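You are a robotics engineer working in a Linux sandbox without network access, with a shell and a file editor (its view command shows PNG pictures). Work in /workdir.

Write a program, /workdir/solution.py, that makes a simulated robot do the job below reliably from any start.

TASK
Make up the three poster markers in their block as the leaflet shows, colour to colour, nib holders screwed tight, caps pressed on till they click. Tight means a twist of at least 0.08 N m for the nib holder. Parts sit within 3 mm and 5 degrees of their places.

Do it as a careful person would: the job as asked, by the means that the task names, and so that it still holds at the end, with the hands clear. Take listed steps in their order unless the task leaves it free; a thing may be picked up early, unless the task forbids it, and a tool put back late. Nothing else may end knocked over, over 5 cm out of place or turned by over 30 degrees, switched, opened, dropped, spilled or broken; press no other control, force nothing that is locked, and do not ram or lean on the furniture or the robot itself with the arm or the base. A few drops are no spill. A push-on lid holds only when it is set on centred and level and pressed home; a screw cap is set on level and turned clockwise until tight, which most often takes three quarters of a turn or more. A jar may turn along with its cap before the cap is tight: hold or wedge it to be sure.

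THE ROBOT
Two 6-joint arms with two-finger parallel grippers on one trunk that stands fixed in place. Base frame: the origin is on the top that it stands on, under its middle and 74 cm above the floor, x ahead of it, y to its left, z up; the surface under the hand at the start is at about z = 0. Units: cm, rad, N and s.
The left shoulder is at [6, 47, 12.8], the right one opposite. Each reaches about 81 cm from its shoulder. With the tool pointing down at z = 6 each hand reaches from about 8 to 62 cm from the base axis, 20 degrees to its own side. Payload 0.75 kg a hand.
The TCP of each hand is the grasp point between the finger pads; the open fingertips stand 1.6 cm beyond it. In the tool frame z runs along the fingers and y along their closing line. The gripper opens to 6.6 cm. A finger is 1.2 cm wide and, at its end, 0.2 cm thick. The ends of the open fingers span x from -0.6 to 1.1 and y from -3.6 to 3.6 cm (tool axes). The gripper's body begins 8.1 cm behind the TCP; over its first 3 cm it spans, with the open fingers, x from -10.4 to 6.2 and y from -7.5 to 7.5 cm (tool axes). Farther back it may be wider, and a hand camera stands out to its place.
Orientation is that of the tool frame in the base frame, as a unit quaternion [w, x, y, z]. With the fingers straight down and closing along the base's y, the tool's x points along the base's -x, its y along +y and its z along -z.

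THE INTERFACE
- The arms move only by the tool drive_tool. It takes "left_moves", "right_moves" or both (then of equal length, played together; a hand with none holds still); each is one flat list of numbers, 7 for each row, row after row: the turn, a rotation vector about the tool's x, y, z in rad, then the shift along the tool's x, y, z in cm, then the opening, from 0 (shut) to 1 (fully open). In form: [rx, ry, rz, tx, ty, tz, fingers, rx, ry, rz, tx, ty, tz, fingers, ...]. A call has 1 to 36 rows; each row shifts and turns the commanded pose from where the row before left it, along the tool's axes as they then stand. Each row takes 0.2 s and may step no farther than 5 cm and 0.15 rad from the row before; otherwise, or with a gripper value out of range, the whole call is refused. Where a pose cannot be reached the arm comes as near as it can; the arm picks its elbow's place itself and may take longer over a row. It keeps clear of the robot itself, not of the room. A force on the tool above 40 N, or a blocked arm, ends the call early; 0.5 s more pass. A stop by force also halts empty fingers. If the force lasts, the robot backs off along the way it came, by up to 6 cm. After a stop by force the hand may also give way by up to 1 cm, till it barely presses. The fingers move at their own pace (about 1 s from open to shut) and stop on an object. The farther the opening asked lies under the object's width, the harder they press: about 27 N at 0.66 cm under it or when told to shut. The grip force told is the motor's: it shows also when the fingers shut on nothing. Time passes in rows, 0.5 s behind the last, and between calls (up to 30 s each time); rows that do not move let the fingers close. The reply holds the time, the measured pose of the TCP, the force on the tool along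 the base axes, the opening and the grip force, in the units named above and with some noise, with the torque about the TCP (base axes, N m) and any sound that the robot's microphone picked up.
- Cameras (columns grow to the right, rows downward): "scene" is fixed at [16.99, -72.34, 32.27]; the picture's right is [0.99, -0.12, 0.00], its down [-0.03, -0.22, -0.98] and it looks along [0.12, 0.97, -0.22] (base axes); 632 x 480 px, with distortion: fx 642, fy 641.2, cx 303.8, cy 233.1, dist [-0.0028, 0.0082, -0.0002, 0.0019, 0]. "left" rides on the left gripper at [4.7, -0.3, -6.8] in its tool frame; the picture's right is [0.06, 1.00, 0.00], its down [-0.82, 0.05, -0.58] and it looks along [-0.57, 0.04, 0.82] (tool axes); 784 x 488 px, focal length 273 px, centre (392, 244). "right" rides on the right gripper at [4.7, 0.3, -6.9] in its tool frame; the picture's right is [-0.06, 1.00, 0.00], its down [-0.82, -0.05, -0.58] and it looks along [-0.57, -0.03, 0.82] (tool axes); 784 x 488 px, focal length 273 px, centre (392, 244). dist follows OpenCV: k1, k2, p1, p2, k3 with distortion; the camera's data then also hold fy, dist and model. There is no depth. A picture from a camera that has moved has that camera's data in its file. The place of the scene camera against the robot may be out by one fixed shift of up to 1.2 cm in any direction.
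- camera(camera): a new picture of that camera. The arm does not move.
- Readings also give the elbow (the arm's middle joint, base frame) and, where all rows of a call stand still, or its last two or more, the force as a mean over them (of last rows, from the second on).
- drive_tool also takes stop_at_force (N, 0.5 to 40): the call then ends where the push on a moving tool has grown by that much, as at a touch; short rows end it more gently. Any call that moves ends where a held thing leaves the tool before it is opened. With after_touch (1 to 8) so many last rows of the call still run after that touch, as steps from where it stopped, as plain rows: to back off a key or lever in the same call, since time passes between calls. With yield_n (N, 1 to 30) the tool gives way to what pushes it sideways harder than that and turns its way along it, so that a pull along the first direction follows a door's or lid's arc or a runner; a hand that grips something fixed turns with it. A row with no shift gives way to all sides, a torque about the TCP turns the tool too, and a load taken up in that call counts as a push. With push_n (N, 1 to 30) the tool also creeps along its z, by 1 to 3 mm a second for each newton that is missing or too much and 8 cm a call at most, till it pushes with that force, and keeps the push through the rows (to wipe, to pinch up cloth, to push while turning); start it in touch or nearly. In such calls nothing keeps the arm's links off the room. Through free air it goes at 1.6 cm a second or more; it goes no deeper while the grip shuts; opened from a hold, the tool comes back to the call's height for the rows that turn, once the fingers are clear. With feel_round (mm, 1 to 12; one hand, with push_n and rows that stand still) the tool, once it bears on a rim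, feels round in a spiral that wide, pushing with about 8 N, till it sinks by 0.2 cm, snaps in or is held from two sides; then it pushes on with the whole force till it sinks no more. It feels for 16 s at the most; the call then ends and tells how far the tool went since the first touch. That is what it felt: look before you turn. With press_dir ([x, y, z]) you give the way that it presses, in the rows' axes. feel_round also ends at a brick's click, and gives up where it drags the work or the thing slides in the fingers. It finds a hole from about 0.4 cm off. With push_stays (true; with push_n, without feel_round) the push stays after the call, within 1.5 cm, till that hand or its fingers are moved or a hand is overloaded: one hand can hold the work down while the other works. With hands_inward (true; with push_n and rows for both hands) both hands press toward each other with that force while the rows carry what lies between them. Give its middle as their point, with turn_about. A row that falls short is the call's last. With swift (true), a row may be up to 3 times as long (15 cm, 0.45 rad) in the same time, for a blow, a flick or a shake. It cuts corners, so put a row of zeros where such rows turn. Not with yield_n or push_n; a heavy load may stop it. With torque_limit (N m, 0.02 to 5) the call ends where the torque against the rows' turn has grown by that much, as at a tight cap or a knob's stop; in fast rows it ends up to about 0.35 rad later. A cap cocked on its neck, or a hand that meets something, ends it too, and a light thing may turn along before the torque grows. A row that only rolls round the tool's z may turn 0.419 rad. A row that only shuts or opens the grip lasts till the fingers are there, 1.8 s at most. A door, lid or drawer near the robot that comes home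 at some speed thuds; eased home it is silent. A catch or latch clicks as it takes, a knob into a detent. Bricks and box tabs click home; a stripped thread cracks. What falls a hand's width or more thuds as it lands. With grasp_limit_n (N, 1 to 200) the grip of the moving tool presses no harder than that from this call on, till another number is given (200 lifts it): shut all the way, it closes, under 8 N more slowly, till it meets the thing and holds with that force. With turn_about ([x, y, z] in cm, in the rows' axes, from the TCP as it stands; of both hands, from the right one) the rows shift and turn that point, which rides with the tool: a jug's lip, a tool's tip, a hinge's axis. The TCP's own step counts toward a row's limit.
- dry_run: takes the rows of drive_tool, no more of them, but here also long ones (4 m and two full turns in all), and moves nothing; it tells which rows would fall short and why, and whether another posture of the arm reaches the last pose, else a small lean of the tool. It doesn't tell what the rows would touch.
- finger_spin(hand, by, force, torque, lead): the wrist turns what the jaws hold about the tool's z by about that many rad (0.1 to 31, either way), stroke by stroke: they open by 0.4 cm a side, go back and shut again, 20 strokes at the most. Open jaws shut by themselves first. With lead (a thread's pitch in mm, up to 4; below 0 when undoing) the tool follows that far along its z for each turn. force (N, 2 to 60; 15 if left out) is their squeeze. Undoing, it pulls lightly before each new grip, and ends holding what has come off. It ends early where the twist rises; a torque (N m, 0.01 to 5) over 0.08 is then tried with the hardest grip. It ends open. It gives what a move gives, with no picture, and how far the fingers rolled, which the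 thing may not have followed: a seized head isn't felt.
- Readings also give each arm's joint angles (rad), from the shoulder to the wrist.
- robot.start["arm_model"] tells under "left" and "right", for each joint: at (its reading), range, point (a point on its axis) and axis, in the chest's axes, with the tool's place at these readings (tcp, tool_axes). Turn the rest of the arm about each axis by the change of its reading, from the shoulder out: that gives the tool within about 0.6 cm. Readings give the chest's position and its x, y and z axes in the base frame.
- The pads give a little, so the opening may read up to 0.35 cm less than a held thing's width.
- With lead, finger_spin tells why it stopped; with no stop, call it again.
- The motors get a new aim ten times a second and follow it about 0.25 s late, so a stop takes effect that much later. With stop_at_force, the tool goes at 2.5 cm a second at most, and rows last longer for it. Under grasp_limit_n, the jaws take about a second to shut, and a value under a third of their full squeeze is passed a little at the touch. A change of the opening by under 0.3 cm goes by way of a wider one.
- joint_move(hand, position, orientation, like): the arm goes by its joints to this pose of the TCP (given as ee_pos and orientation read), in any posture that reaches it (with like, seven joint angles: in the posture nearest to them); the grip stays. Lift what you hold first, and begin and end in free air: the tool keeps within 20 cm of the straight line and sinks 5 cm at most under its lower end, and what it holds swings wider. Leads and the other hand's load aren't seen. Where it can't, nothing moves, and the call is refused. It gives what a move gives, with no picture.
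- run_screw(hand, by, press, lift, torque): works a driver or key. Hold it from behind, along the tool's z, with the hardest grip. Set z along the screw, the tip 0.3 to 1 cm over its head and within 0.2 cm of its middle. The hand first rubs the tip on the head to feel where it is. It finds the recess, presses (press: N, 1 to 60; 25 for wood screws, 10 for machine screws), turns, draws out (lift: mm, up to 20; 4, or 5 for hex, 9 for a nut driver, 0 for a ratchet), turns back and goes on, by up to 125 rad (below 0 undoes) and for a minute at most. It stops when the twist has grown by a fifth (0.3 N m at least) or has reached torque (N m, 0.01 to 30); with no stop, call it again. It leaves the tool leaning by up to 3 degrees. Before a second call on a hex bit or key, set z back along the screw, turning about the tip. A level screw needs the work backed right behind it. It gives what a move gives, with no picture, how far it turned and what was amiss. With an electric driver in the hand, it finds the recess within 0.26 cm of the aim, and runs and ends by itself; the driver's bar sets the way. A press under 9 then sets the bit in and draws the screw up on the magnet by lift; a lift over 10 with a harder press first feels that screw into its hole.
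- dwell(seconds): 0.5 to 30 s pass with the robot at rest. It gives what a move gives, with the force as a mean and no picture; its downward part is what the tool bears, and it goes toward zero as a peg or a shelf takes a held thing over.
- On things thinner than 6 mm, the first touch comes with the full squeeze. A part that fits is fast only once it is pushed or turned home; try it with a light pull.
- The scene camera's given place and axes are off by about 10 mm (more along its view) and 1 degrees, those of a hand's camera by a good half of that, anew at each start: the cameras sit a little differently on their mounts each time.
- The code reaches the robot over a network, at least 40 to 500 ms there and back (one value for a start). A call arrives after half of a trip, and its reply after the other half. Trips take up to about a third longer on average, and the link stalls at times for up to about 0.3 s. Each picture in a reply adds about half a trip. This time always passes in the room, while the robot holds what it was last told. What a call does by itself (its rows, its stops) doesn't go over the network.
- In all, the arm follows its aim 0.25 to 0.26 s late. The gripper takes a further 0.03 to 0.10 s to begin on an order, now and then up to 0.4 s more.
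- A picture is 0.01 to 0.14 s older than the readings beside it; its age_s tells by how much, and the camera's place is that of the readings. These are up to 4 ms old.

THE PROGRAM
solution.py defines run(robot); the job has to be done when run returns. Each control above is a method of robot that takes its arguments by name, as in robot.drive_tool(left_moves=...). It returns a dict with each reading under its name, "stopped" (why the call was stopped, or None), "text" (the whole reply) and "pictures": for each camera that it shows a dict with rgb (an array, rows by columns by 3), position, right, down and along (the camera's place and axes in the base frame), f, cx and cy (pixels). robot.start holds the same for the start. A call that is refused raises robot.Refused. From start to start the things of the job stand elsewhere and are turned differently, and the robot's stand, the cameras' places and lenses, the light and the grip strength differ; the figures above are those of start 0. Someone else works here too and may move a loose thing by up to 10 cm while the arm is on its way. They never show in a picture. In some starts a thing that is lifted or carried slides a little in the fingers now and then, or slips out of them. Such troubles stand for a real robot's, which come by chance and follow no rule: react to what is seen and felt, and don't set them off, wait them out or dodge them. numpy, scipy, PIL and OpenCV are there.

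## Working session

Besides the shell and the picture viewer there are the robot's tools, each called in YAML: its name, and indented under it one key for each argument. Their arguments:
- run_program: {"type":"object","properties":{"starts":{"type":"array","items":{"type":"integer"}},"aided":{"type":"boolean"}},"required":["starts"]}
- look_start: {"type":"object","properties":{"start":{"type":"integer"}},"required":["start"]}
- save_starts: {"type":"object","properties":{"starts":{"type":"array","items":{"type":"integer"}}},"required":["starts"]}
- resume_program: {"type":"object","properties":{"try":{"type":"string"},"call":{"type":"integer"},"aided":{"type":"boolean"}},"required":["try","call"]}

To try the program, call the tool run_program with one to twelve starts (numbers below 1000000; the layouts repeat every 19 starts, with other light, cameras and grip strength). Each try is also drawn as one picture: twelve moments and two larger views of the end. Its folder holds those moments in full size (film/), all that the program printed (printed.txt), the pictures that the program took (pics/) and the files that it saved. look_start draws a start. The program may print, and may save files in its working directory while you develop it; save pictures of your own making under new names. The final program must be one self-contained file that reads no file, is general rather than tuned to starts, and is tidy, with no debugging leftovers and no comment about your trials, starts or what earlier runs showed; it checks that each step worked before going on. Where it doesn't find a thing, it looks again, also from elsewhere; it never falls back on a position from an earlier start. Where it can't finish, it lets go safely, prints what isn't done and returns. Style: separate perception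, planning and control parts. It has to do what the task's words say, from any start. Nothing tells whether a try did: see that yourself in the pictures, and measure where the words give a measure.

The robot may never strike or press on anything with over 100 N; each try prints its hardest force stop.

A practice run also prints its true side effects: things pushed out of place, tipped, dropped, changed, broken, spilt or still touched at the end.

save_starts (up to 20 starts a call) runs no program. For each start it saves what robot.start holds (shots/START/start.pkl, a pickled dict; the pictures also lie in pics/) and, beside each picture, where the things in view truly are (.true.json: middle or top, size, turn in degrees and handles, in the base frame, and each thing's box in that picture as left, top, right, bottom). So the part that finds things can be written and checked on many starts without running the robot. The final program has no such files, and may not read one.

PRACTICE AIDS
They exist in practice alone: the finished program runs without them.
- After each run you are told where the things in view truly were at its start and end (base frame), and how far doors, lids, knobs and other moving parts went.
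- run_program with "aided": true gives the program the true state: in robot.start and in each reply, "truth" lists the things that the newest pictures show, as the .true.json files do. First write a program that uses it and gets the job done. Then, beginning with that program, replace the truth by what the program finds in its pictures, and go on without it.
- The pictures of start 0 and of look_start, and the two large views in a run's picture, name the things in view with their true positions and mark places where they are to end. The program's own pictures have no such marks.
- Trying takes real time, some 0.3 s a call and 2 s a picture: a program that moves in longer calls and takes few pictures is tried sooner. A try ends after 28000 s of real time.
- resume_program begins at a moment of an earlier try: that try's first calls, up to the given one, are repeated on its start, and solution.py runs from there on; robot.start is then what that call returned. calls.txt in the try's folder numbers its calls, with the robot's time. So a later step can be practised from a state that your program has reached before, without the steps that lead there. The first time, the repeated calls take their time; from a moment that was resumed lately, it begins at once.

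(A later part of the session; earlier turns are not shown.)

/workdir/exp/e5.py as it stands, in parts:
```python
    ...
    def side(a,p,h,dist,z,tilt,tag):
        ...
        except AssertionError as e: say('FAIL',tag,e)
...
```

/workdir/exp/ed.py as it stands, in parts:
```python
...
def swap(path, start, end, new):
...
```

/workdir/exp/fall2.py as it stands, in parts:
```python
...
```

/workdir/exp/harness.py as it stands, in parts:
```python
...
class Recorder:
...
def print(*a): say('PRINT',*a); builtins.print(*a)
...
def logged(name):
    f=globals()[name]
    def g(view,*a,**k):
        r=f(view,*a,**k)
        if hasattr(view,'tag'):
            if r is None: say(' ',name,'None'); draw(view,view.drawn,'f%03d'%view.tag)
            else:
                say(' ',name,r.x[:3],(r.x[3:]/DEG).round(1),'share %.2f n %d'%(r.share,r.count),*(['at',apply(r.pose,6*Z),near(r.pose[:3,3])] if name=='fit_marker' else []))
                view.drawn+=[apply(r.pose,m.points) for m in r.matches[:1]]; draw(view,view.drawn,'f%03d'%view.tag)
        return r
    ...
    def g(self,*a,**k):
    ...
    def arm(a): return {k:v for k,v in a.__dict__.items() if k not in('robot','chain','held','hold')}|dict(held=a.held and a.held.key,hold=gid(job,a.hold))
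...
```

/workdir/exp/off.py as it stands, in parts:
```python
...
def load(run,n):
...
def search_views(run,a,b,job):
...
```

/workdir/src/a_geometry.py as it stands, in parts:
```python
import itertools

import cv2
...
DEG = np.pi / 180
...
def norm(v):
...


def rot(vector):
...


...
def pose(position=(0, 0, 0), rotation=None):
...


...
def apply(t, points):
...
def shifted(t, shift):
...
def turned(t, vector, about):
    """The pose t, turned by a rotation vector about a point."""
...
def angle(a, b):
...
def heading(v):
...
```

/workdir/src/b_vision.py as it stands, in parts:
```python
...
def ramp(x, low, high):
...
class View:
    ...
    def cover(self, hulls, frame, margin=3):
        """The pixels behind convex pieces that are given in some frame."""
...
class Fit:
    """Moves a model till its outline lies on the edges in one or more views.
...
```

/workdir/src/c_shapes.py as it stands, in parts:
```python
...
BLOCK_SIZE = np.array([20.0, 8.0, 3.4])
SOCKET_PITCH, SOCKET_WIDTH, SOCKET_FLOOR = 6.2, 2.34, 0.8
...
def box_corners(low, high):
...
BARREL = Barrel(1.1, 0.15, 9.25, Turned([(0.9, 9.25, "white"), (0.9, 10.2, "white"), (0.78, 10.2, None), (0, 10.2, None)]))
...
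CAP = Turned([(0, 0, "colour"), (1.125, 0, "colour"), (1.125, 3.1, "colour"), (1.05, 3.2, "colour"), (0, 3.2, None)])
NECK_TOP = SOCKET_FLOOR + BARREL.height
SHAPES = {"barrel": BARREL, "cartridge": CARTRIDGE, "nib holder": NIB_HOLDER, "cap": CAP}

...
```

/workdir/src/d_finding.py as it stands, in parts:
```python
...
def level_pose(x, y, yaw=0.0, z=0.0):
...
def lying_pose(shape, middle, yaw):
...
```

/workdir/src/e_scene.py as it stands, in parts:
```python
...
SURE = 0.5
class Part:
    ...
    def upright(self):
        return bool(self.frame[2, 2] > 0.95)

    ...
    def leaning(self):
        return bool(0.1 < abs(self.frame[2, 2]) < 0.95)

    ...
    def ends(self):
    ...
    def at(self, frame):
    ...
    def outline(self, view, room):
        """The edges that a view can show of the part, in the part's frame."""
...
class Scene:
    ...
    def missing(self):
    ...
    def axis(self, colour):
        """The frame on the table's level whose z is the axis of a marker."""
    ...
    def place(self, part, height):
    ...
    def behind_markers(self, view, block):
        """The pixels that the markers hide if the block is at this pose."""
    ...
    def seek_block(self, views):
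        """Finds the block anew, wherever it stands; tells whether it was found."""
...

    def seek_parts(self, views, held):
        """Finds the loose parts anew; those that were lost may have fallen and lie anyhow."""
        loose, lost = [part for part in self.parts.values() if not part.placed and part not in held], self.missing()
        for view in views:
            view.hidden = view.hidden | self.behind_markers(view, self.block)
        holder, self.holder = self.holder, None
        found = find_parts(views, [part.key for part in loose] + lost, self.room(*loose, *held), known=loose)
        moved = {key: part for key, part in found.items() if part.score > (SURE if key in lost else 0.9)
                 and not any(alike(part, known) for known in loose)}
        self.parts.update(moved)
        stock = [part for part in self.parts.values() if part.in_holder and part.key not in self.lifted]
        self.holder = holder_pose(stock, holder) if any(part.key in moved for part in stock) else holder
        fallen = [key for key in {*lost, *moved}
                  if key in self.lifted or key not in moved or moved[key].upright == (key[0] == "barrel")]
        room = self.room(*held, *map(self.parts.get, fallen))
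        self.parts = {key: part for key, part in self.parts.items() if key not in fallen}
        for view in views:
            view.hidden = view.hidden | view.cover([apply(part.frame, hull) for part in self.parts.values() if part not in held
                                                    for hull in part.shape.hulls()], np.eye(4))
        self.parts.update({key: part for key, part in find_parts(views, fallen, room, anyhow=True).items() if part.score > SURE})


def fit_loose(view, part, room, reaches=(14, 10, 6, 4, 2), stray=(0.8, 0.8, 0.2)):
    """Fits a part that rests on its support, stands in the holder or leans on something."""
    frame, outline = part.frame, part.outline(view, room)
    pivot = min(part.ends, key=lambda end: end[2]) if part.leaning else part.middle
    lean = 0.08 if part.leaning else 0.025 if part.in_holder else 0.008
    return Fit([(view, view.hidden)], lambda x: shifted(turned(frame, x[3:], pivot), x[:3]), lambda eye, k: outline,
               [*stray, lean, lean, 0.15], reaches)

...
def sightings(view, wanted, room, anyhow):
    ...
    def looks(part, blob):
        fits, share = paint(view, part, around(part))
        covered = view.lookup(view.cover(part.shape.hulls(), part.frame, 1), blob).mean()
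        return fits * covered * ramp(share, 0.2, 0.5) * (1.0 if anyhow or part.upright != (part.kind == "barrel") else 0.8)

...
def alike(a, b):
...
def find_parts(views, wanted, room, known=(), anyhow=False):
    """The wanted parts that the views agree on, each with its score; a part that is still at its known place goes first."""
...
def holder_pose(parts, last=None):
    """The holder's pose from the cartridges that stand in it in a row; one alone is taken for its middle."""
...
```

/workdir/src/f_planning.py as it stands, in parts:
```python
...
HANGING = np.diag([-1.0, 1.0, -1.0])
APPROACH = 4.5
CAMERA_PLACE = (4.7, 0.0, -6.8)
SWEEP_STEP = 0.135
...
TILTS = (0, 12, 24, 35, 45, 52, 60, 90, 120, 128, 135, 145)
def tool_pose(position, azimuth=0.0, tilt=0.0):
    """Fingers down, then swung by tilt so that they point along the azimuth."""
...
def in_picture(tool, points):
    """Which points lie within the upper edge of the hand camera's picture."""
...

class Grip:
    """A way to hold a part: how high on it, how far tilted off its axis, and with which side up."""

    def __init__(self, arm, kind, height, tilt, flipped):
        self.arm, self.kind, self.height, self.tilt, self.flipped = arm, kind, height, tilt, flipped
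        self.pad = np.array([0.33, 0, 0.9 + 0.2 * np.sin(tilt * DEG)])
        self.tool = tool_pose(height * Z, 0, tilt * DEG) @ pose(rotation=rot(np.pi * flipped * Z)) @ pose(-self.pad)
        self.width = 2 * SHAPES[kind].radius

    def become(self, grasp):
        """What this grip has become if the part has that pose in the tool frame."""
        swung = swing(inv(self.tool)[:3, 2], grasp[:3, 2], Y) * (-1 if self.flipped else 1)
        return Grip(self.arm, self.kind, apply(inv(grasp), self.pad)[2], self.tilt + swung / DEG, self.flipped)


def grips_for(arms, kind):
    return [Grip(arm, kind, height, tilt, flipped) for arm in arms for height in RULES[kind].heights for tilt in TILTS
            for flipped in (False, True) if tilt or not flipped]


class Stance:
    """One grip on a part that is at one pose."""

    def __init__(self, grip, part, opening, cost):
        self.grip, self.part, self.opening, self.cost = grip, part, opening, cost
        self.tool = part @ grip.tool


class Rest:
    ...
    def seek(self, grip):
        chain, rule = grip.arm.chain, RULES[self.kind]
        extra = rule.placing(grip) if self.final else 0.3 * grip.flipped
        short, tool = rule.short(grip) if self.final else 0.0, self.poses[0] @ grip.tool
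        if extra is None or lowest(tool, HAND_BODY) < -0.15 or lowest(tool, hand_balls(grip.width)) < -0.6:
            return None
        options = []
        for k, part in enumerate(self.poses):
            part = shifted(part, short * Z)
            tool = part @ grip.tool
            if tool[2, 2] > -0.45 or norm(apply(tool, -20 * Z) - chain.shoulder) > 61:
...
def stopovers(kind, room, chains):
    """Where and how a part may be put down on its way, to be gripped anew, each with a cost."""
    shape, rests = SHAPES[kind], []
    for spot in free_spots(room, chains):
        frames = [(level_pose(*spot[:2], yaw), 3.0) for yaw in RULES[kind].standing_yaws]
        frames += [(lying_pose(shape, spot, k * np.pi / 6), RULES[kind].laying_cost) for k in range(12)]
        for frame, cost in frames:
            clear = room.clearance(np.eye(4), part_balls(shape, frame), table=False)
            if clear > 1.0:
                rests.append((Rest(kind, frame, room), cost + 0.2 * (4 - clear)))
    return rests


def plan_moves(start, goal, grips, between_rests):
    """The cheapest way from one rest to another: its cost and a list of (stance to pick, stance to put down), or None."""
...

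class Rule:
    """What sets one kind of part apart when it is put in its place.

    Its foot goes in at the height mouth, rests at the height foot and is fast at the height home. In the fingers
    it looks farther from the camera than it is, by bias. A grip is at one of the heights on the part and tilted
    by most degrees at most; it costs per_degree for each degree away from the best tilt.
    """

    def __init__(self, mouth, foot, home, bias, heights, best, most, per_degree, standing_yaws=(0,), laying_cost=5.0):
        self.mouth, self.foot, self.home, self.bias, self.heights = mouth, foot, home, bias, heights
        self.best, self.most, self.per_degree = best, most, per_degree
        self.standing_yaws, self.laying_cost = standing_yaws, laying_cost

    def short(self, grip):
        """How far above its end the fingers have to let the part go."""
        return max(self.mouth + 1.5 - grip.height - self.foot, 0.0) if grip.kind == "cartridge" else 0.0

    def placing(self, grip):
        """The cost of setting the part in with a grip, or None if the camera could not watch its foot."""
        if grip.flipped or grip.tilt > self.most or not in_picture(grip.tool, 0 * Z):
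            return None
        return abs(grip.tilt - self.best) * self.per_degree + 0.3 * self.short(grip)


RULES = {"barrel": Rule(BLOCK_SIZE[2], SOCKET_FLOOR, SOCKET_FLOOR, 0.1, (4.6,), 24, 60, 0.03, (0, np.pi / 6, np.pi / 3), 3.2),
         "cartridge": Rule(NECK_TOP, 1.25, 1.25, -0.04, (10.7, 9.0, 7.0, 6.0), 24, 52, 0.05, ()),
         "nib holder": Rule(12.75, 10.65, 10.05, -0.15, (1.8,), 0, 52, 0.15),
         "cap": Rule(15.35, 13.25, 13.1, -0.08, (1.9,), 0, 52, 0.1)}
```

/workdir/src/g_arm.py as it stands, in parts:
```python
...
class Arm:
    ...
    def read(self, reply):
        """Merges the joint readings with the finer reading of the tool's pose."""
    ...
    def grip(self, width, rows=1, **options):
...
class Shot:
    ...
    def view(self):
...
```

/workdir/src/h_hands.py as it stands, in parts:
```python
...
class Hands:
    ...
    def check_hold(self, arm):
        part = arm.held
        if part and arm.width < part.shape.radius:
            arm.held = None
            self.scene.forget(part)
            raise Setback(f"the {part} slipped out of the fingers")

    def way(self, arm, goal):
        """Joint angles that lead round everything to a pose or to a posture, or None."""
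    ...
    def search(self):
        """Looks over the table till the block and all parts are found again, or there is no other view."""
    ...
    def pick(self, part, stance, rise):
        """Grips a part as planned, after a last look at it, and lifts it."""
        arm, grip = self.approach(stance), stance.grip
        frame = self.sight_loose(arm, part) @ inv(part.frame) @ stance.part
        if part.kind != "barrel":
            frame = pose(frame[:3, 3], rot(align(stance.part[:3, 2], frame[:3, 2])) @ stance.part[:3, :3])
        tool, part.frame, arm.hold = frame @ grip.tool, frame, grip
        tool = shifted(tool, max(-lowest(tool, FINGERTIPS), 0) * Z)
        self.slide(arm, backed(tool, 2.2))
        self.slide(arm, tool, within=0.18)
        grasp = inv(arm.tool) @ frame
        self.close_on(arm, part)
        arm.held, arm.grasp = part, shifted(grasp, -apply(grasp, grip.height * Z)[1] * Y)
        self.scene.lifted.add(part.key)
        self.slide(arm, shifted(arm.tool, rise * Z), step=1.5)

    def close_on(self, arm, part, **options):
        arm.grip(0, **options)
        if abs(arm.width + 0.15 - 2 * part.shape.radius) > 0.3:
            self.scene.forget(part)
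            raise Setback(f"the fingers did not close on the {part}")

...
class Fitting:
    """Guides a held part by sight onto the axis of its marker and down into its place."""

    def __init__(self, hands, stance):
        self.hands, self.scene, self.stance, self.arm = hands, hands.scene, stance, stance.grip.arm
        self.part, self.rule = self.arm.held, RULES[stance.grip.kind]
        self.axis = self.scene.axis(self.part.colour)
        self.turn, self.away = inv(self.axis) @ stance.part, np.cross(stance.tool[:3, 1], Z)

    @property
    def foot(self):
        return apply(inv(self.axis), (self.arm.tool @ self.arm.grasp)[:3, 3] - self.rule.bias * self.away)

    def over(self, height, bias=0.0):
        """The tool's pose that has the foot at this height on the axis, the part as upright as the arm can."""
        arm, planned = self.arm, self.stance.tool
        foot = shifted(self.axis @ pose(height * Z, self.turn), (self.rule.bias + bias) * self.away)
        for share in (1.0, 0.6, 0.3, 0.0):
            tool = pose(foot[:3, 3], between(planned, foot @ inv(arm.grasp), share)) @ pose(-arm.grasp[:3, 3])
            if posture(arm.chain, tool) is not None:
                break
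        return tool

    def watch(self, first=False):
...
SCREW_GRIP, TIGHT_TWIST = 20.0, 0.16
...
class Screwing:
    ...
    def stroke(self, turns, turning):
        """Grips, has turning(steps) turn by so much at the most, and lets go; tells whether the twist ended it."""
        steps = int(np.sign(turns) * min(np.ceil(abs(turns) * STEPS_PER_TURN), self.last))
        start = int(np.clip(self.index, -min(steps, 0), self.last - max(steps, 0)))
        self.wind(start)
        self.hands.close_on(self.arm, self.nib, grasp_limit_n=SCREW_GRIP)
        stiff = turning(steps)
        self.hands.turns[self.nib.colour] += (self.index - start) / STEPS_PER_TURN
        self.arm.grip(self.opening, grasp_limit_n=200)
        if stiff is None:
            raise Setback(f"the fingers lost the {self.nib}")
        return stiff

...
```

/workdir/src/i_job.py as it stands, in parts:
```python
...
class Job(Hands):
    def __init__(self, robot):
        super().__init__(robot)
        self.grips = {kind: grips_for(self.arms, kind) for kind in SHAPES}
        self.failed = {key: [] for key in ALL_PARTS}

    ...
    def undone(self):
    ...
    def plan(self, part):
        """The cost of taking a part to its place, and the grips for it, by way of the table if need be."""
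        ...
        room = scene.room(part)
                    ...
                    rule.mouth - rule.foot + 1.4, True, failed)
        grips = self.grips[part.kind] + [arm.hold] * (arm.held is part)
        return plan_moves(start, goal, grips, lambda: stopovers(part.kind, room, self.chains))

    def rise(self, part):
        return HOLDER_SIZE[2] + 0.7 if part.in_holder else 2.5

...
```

View /workdir/view/c.png

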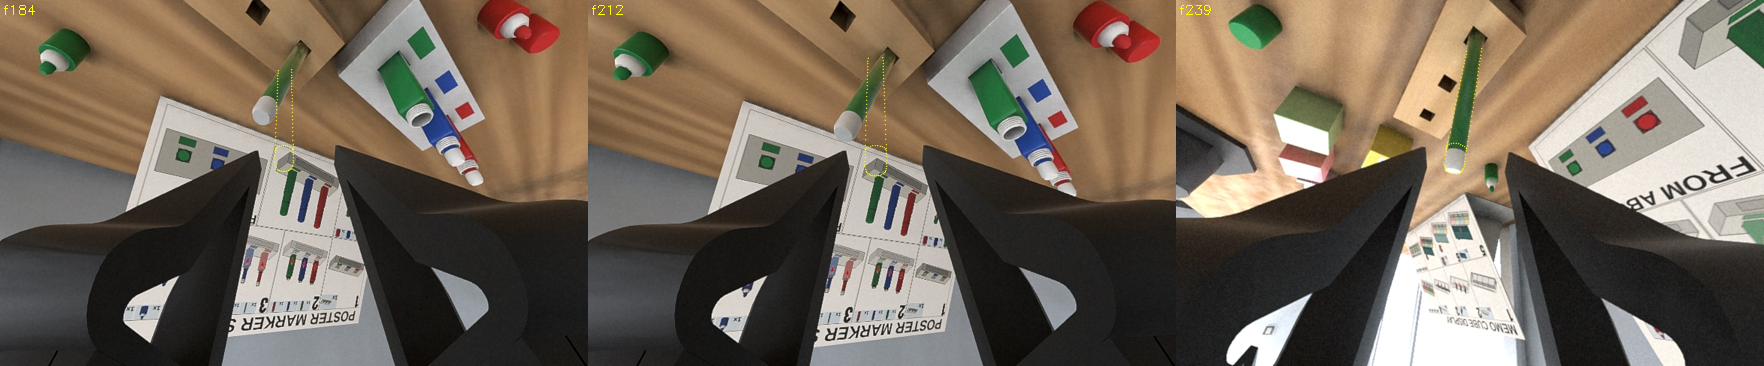

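```bash
cd /workdir; cat > /tmp/ed2.py <<'E'
from exp.ed import *
f='src/e_scene.py'
sub(f,'''        self.parts.update({key: part for key, part in find_parts(views, fallen, room, anyhow=True).items() if part.score > SURE})
''','''        for key, part in find_parts(views, fallen, room, anyhow=True).items():
            if part.score > SURE:
                part.frame = triangulate(views, part, room) if part.shape.height > 8 else part.frame
                self.parts[key] = part


def triangulate(views, part, room):
    """The pose of a long part from all views at once; it is taken for level wherever it nearly is."""
    frame, middle, outlines = part.frame, part.middle, [part.outline(view, room) for view in views]
    fit = Fit([(view, view.hidden) for view in views], lambda x: shifted(turned(frame, x[3:], middle), x[:3]),
              lambda eye, k: outlines[k], [0.5, 0.5, 0.5, 0.1, 0.1, 0.1], (16, 12, 12, 9, 9, 6, 6))
    seen = part.at(fit.pose)
    if seen.ends[:, 2].max() < part.shape.radius + 1.0:
        return lying_pose(part.shape, seen.middle, heading(fit.pose[:3, 2]))
    return fit.pose if part.leaning or angle(frame[:3, 2], fit.pose[:3, 2]) > 8 * DEG else frame
''')
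sub(f,"return bool(self.frame[2, 2] > 0.95)","return bool(self.frame[2, 2] > 0.99)")
sub(f,"return bool(0.1 < abs(self.frame[2, 2]) < 0.95)","return bool(0.1 < abs(self.frame[2, 2]) < 0.99)")
sub(f,"ramp(share, 0.2, 0.5) * (1.0 if anyhow or part.upright != (part.kind == \"barrel\") else 0.8)","ramp(share, 0.2, 0.5) * (0.8 if part.leaning or part.upright == (part.kind == \"barrel\") else 1.0)")
E
./py /tmp/ed2.py; cat > /tmp/d8.py <<'E'
from exp.off import *
from exp.fall import NAMES
import re
for run in sys.argv[1:]:
    L=open('/workdir/runs/%s/log.txt'%run).read(); D=pickle.load(open('/workdir/runs/%s/rec.pkl'%run,'rb'))
    ns=sorted(int(f.split('_')[-1][:-4]) for f in glob.glob('/workdir/runs/%s/state_*.pkl'%run))
    for (a,m),b in zip(re.findall(r'\[(\d+) [^\]]*\] SEARCH (.*)',L),re.findall(r'\[(\d+) [^\]]*\] SEARCHED',L)):
        if m=='[]': continue
        a,b=int(a),int(b); job=load(run,max(n for n in ns if n<=a)); S=job.scene; lost=S.missing(); vs=search_views(run,a,b,job)
        T={(t['name'],tuple(t['centre'])):t for e in D['log'][a:b] if e[0]=='camera' for t in e[2].get('truth') or [] if t['name'] in NAMES}.values()
        S.seek_block(vs); S.seek_parts(vs,[x.held for x in job.arms])
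        for k in lost:
            p=S.parts.get(k)
            if p is None: print(run,a,k,'NOT FOUND'); continue
            t=min((t for t in T if NAMES[t['name']]==p.kind),key=lambda t:norm(p.middle-t['centre'])); e=p.middle-t['centre']; tilt=angle(p.frame[:3,2],Z)/DEG
            print(run,a,len(vs),p,t['centre'],t['tilt'],'| %.0f'%tilt,e.round(1),'%.1f'%p.score,'<<<' if norm(e)>1.2 or abs(tilt-t['tilt'])>8 else '',flush=True)
E
(./py /tmp/d8.py 048_start38 048_start39 048_start40 > /tmp/fa.txt 2>&1 & ./py /tmp/d8.py 048_start41 048_start42 048_start44 > /tmp/fb.txt 2>&1; wait); cat /tmp/fa.txt /tmp/fb.txt; (./py exp/fall2.py 46 47 48 > /tmp/fa.txt 2>&1 &  ./py exp/fall2.py 49 50 51 > /tmp/fb.txt 2>&1; wait); cat /tmp/fa.txt /tmp/fb.txt | grep -E "==|<<|NOT|Err|File|cartridge.*tilt (9|35|75|113|0) "
```

```text
048_start38 58 5 blue barrel [17.6, 21.5, 1.1] 90 | 90 [0.2 0.1 0. ] 2.1 
048_start38 157 5 blue cartridge [22.9, -1.9, 0.6] 90 | 90 [-0.   0.1  0. ] 1.4 
048_start38 288 5 red nib holder [22.2, -11.6, 2.7] 0 | 0 [ 0.1  0.  -0. ] 1.2 
048_start38 450 5 blue nib holder [28.1, 9.0, 6.1] 0 | 0 [ 0.2  0.2 -0. ] 1.6 
048_start39 39 5 green barrel [18.5, 33.6, 1.1] 90 | 90 [-0.2 -0.1  0. ] 0.8 
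048_start39 171 5 green cartridge [38.2, -8.1, 8.7] 18 | 18 [-0.1  0.2  0.1] 0.8 
048_start39 188 10 green cartridge [38.2, -8.1, 8.7] 18 | 18 [-0.1  0.1  0.1] 0.6 
048_start39 216 10 green cartridge [38.2, -8.1, 8.7] 18 | 18 [-0.1  0.1  0.1] 0.6 
048_start39 386 5 blue nib holder [18.6, -8.5, 1.2] 90 | 90 [ 0.   0.1 -0. ] 0.7 
048_start40 41 5 red barrel [19.5, 26.6, 1.1] 90 | 90 [-0.3  0.1  0. ] 1.7 
048_start40 161 5 red cartridge [36.2, -8.4, 5.8] 0 | 4 [0.5 0.3 0.2] 3.3 
048_start40 384 5 red nib holder [37.3, -5.2, 1.2] 90 | 90 [ 0.5  0.7 -0. ] 2.4 
048_start40 523 10 green cap [33.1, 7.0, 1.6] 180 | 180 [ 0.3  0.4 -0. ] 3.0 
048_start41 176 10 red cartridge [31.3, -14.8, 0.6] 90 | 49 [ 1.7 -5.1  3.4] 0.6 <<<
048_start41 226 5 red cartridge [31.3, -14.8, 0.6] 90 | 90 [ 0.6 -0.3  0. ] 0.6 
048_start41 286 10 red nib holder [19.7, 15.4, 6.1] 0 | 0 [ 0.7 -0.1 -0.1] 0.8 
048_start41 548 5 green cap [35.2, 14.8, 5.0] 0 | 0 [ 0.8 -0.2  0. ] 1.6 
048_start42 77 5 blue barrel [25.0, 0.8, 4.5] 90 | 91 [ 0.3 -0.1 -0. ] 2.4 
048_start42 160 5 red cartridge [38.3, -16.2, 9.8] 0 | 0 [ 0.9 -0.  -0.4] 1.5 
048_start42 250 ('nib holder', 'green') NOT FOUND
048_start44 40 5 green barrel [31.0, 20.6, 1.1] 90 | 90 [-0.4  0.1  0. ] 1.3 
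== 46 20 28s
   red cartridge     [34.2, 7.5, 9.2] tilt 9 | 8 err [ 0.1  0.2 -0.1] score 0.6  
   blue cartridge    [27.7, -24.8, 2.7] tilt 113 | 113 err [-0.2 -0.2  0.2] score 3.7  
   blue cap          [39.9, 9.5, 4.3] tilt 70 | 90 err [-0.1 -0.3  0.2] score 2.7 yaw 157.0 50 <<<<
   NOT FOUND marker barrel [33.1, 9.4, 5.9] 0
   NOT FOUND nib holder [45.6, 9.7, 4.7] 70
== 47 20 25s
   green cartridge   [33.0, 14.5, 6.6] tilt 0 | 1 err [ 0.6 -0.7 -0.4] score 1.1  
   NOT FOUND nib holder [26.0, 5.4, 2.7] 0
   NOT FOUND marker cap [34.7, 12.8, 4.5] 90
== 48 20 27s
   red cartridge     [20.1, -8.8, 5.8] tilt 0 | 1 err [0.3 0.2 0.4] score 4.5  
   green cartridge   [27.4, -5.6, 5.8] tilt 0 | 2 err [0.3 0.1 0. ] score 5.5  
== 49 20 30s
   green cartridge   [22.8, 10.8, 2.0] tilt 75 | 75 err [ 0.3 -0.3 -0. ] score 3.4  
   red cap           [17.7, 12.3, 4.3] tilt 67 | 90 err [ 0.5 -0.2  0.2] score 1.7 yaw 45.0 -132 <<<<
   blue cap          [39.4, -4.0, 1.6] tilt 112 | 90 err [ 0.5 -0.5 -0.5] score 3.0 yaw 8.0 98 <<<<
== 50 20 31s
   red cartridge     [34.6, -19.4, 9.8] tilt 0 | 1 err [ 0.6  0.3 -0.6] score 3.2  
== 51 20 29s
   green cartridge   [22.7, 6.7, 5.8] tilt 35 | 34 err [-0.2 -0.1  0. ] score 1.1  
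   blue cartridge    [28.1, 4.3, 9.2] tilt 0 | 1 err [-0.2 -0.2 -0.1] score 2.6  
```

```bash
cd /workdir; cat > /tmp/ed2.py <<'E'
from exp.ed import *
f='src/e_scene.py'
swap(f,'''    def seek_parts(self''','''def triangulate(''','''    def seek_parts(self, views, held):
        """Finds the loose parts anew, first as they stood at the start, then in any other way."""
        loose, lost = [part for part in self.parts.values() if not part.placed and part not in held], self.missing()
        for view in views:
            view.hidden = view.hidden | self.behind_markers(view, self.block)
        holder, self.holder = self.holder, None
        found = find_parts(views, [part.key for part in loose] + lost, self.room(*loose, *held), known=loose)
        moved = {key: part for key, part in found.items() if part.score > (SURE if key in lost else 0.9)
                 and key not in self.lifted and not any(alike(part, known) for known in loose)}
        self.parts.update(moved)
        stock = [part for part in self.parts.values() if part.in_holder and part.key not in self.lifted]
        self.holder = holder_pose(stock, holder) if any(part.key in moved for part in stock) else holder
        self.seek_fallen(views, self.missing() + [key for key, part in moved.items() if part.toppled], held)

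    def seek_fallen(self, views, wanted, held):
        """Finds parts that may lie anyhow, short of being in their places."""
        self.parts = {key: part for key, part in self.parts.items() if key not in wanted}
        hulls = [apply(part.frame, hull) for part in self.parts.values() if part not in held for hull in part.shape.hulls()]
        hulls += [apply(self.axis(colour), box_corners((-1.1, -1.1, BLOCK_SIZE[2]), (1.1, 1.1, MARKER_TOP))) for _, colour in wanted]
        for view in views:
            view.hidden = view.hidden | view.cover(hulls, np.eye(4), 2)
        room = self.room(*held)
        for key, part in find_parts(views, wanted, room, anyhow=True).items():
            if part.score > SURE:
                part.frame = triangulate(views, part, room) if part.shape.height > 8 else part.frame
                self.parts[key] = part


''')
sub(f,'''    @property
    def ends(self):''','''    @property
    def toppled(self):
        """Whether it is not as at the start, when the barrels lie and all else stands."""
        return self.leaning or self.upright == (self.kind == "barrel")

    @property
    def ends(self):''')
sub(f,"(0.8 if part.leaning or part.upright == (part.kind == \"barrel\") else 1.0)","(0.85 if part.leaning else 0.8 if part.toppled and not anyhow else 1.0)")
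sub('src/c_shapes.py',"NECK_TOP = SOCKET_FLOOR + BARREL.height\n","NECK_TOP, MARKER_TOP = SOCKET_FLOOR + BARREL.height, 16.4\n")
f='src/f_planning.py'
swap(f,'''class Grip:''','''    def become(''','''class Grip:
    """A way to hold a part: how high on it, how far tilted off its axis, and with which side up."""

    def __init__(self, arm, kind, height, tilt, flipped):
        self.arm, self.kind, self.height, self.tilt, self.flipped = arm, kind, height, tilt, flipped
        self.pad = np.array([0.33, 0, 0.9 + 0.2 * np.sin(tilt * DEG)])
        self.tool = tool_pose(height * Z, 0, tilt * DEG) @ pose(rotation=rot(np.pi * flipped * Z)) @ pose(-self.pad)
        self.width = 2 * max(half + rounding for _, high, half, rounding in SHAPES[kind].pieces if high > min(height - 0.7, 3.5))

''')
swap(f,'''def grips_for(''','''class Stance:''','''def grips_for(arms, kind, heights):
    return [Grip(arm, kind, height, tilt, flipped) for arm in arms for height in heights for tilt in TILTS
            for flipped in (False, True) if tilt or not flipped]


''')
swap(f,'''        frames = [(level_pose(*spot[:2], yaw), 3.0)''','''        for frame, cost in frames:''','''        frames = [(level_pose(*spot[:2], yaw * DEG), standing) for yaw in ((0, 30, 60) if kind == "barrel" else (0,))]
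        frames += [(lying_pose(shape, spot, k * np.pi / 6), laying) for k in range(12)]
''')
sub(f,"    shape, rests = SHAPES[kind], []\n","    shape, rests, (standing, laying) = SHAPES[kind], [], RULES[kind].stopover_costs\n")
swap(f,'''class Rule:''','''    def short(''','''class Rule:
    """What sets one kind of part apart when it is put in its place.

    Its foot goes in at the height mouth, rests at the height foot and is fast at the height home. In the fingers
    it looks farther from the camera than it is, by bias. A grip is at one of the heights on the part and tilted
    by most degrees at most; it costs per_degree for each degree away from the best tilt. The spare heights only
    serve to get it out of a tight spot. On its way it may be stood up or laid down, at the stopover costs.
    """

    def __init__(self, mouth, foot, home, bias, heights, spare_heights, best, most, per_degree, stopover_costs):
        self.mouth, self.foot, self.home, self.bias = mouth, foot, home, bias
        self.heights, self.spare_heights, self.stopover_costs = heights, spare_heights, stopover_costs
        self.best, self.most, self.per_degree = best, most, per_degree

''')
sub(f,"if grip.flipped or grip.tilt > self.most or not in_picture(grip.tool, 0 * Z):","if grip.height not in self.heights or grip.flipped or grip.tilt > self.most or not in_picture(grip.tool, 0 * Z):")
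sub(f,'''or None if the camera could not watch its foot."""''','''or None if that would not do or the camera could not watch the foot."""''')
swap(f,'''RULES = {''','','''RULES = {"barrel": Rule(BLOCK_SIZE[2], SOCKET_FLOOR, SOCKET_FLOOR, 0.1, (4.6,), (1.8, 7.6), 24, 60, 0.03, (3.0, 3.2)),
         "cartridge": Rule(NECK_TOP, 1.25, 1.25, -0.04, (10.7, 9.0, 7.0, 6.0), (1.5, 3.5), 24, 52, 0.05, (12.0, 7.0)),
         "nib holder": Rule(12.75, 10.65, 10.05, -0.15, (1.8,), (0.9, 2.6, 4.1), 0, 52, 0.15, (3.0, 5.0)),
         "cap": Rule(15.35, 13.25, 13.1, -0.08, (1.9,), (0.9, 2.7), 0, 52, 0.1, (3.0, 5.0))}
''')
f='src/i_job.py'
sub(f,"        self.grips = {kind: grips_for(self.arms, kind) for kind in SHAPES}\n","        self.grips = {kind: grips_for(self.arms, kind, RULES[kind].heights) for kind in SHAPES}\n")
swap(f,'''        grips = self.grips[part.kind] + [arm.hold]''','''    def rise(''','''        grips = list(dict.fromkeys(self.grips[part.kind] + [arm.hold] * (arm.held is part)))
        rests = functools.cache(lambda: stopovers(part.kind, room, self.chains))
        plan = plan_moves(start, goal, grips, rests)
        return plan if plan[1] else plan_moves(start, goal, grips + grips_for(self.arms, part.kind, rule.spare_heights), rests)

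''')
sub('src/a_geometry.py',"import itertools\n","import functools\nimport itertools\n")
f='src/h_hands.py'
sub(f,"if part and arm.width < part.shape.radius:","if part and arm.width < arm.hold.width / 2:")
sub(f,"        self.close_on(arm, part)\n","        self.close_on(arm, part, grip.width)\n")
sub(f,'''    def close_on(self, arm, part, **options):
        arm.grip(0, **options)
        if abs(arm.width + 0.15 - 2 * part.shape.radius) > 0.3:''','''    def close_on(self, arm, part, width, **options):
        arm.grip(0, **options)
        if abs(arm.width + 0.15 - width) > 0.3:''')
sub(f,"self.hands.close_on(self.arm, self.nib, grasp_limit_n=SCREW_GRIP)","self.hands.close_on(self.arm, self.nib, 2 * self.nib.shape.radius, grasp_limit_n=SCREW_GRIP)")
E
./py /tmp/ed2.py; grep -n "pieces" src/*.py; cat > /tmp/d4.py <<'E'
from exp.off import *
import time
for k in SHAPES: print(k,SHAPES[k].pieces,[(h,Grip(None,k,h,0,False).width) for h in RULES[k].heights+RULES[k].spare_heights+(SHAPES[k].height+.5,)])
for run,n,key in (('048_start39',505,('nib holder','blue')),('048_start38',496,('nib holder','blue')),('048_start42',461,('nib holder','green')),('048_start44',228,('cartridge','blue'))):
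    job=load(run,n); p=job.scene.parts[key]; t=time.time()
    if job.busy.held: job.busy.hold=job.busy.hold.become(job.busy.grasp); print(job.busy.hold.height,job.busy.hold.tilt)
    cost,moves=job.plan(p)
    print(run,' > '.join('%s%d%s/%.1f'%(a.grip.arm.side[0],a.grip.tilt,'f'*a.grip.flipped,a.grip.height)+('' if b.part[2,2]>.5 else '_') for a,b in moves or []),'cost %.1f'%cost,'%.0fs'%(time.time()-t))
E
./py /tmp/d4.py
```

```text
src/b_vision.py:55:        """The pixels behind convex pieces that are given in some frame."""
src/c_shapes.py:52:    """Convex pieces that together cover the fingers, in the tool frame."""
src/c_shapes.py:71:        self.pieces = [(0, wide, 0, self.radius), (wide, self.height, 0, self.r[self.r < self.radius].max())]
src/c_shapes.py:141:        self.pieces = [(0, shoulder, half, 0), (shoulder, neck.height, 0, neck.radius)]
src/c_shapes.py:191:            for low, high, half, rounding in shape.pieces]
src/f_planning.py:202:        self.width = 2 * max(half + rounding for _, high, half, rounding in SHAPES[kind].pieces if high > min(height - 0.7, 3.5))
src/g_arm.py:63:        """The way between two joint aims in pieces that a row can take, as (aim, step of the tool)."""
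barrel [(0, 9.25, 1.1, 0), (9.25, np.float64(10.2), 0, np.float64(0.9))] [(4.6, 2.2), (1.8, 2.2), (7.6, 2.2), (np.float64(10.7), 2.2)]
cartridge [(0, np.float64(11.2), 0, np.float64(0.625)), (np.float64(11.2), np.float64(11.5), 0, np.float64(0.52))] [(10.7, np.float64(1.25)), (9.0, np.float64(1.25)), (7.0, np.float64(1.25)), (6.0, np.float64(1.25)), (1.5, np.float64(1.25)), (3.5, np.float64(1.25)), (np.float64(12.0), np.float64(1.25))]
nib holder [(0, np.float64(3.1), 0, np.float64(1.2)), (np.float64(3.1), np.float64(5.3), 0, np.float64(0.8))] [(1.8, np.float64(2.4)), (0.9, np.float64(2.4)), (2.6, np.float64(2.4)), (4.1, np.float64(1.6)), (np.float64(5.8), np.float64(1.6))]
cap [(0, np.float64(3.1), 0, np.float64(1.125)), (np.float64(3.1), np.float64(3.2), 0, np.float64(1.05))] [(1.9, np.float64(2.25)), (0.9, np.float64(2.25)), (2.7, np.float64(2.25)), (np.float64(3.7), np.float64(2.25))]
048_start39 r60/4.1 > l0/1.8 cost 3.4 9s
048_start38  cost inf 4s
048_start42  cost inf 2s
10.188140075901766 39.015537642197344
048_start44 r39/10.2 > l24/10.7 cost 12.4 1s
```

```bash
cd /workdir; cat > /tmp/ed2.py <<'E'
from exp.ed import *
f='src/f_planning.py'
sub(f,"(0.9, 2.6, 4.1)","(0.9, 2.6, 4.3)")
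sub(f,'''        self.width = 2 * max(half + rounding for _, high, half, rounding in SHAPES[kind].pieces if high > min(height - 0.7, 3.5))
''','''        self.by_neck = kind == "nib holder" and height > 3.8
        self.width = NIB_NECK_WIDTH if self.by_neck else 2 * SHAPES[kind].radius
''')
sub(f,"if self.final else 0.3 * grip.flipped","if self.final else 0.3 * grip.flipped + 2.0 * grip.by_neck")
sub(f,"APPROACH = 4.5\n","APPROACH, NIB_NECK_WIDTH = 4.5, 1.6\n")
E
./py /tmp/ed2.py; ./py /tmp/d4.py | tail -5; sed -n '/def finish/,/def do_step/p' src/i_job.py
```

```text
048_start39 r60/2.6 > l0/1.8 cost 6.2 9s
048_start38  cost inf 4s
048_start42  cost inf 2s
10.188140075901766 39.015537642197344
048_start44 r39/10.2 > l24/10.7 cost 12.4 1s
    def finish(self):
        """Puts down what is still held, takes the hands clear and tells how far the job got."""
        for arm in (self.busy, self.other(self.busy)):
            for step in (self.lay_aside, self.get_clear, self.park) if self.undone() else (self.park,):
                try:
                    step(arm)
                except (Setback, self.robot.Refused) as setback:
                    print(f"Setback: {setback}.")
        print("Not done: " + ", ".join(self.undone()) + "." if self.undone() else "All three markers are made up.")

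    def undone(self):
        parts = self.scene.parts
        return [f"{colour} {kind}" for kind, colour in ALL_PARTS if (kind, colour) not in parts or not parts[kind, colour].fast]

    def lay_aside(self, arm):
        if arm.held:
            rests = stopovers(arm.held.kind, self.scene.room(arm.held), self.chains)
            stance = cheapest(rest.stance(arm.hold) for rest, _ in rests)
            if stance is None:
                raise Setback(f"there is no room to put the {arm.held} down")
            self.put_down(self.engage(arm), stance)

    def do_step(self, kind):
```

```bash
cd /workdir; cat > /tmp/ed2.py <<'E'
from exp.ed import *
sub('src/i_job.py',"for step in (self.lay_aside, self.get_clear, self.park) if self.undone() else (self.park,):","for step in (self.lay_aside, self.get_clear) * (2 if self.undone() else 0) + (self.park,):")
sub('exp/harness.py',"    def g(view,*a,**k):\n        r=f(view,*a,**k)\n        if hasattr(view,'tag'):","    def g(view,*a,**k):\n        r=f(view,*a,**k)\n        if hasattr(view,'tag') and len(view.drawn)<4:")
E
./py /tmp/ed2.py
cp /tmp/d8.py exp/research.py; ./build.sh exp/harness.py exp/drop.py
```

```text
(no output)
```

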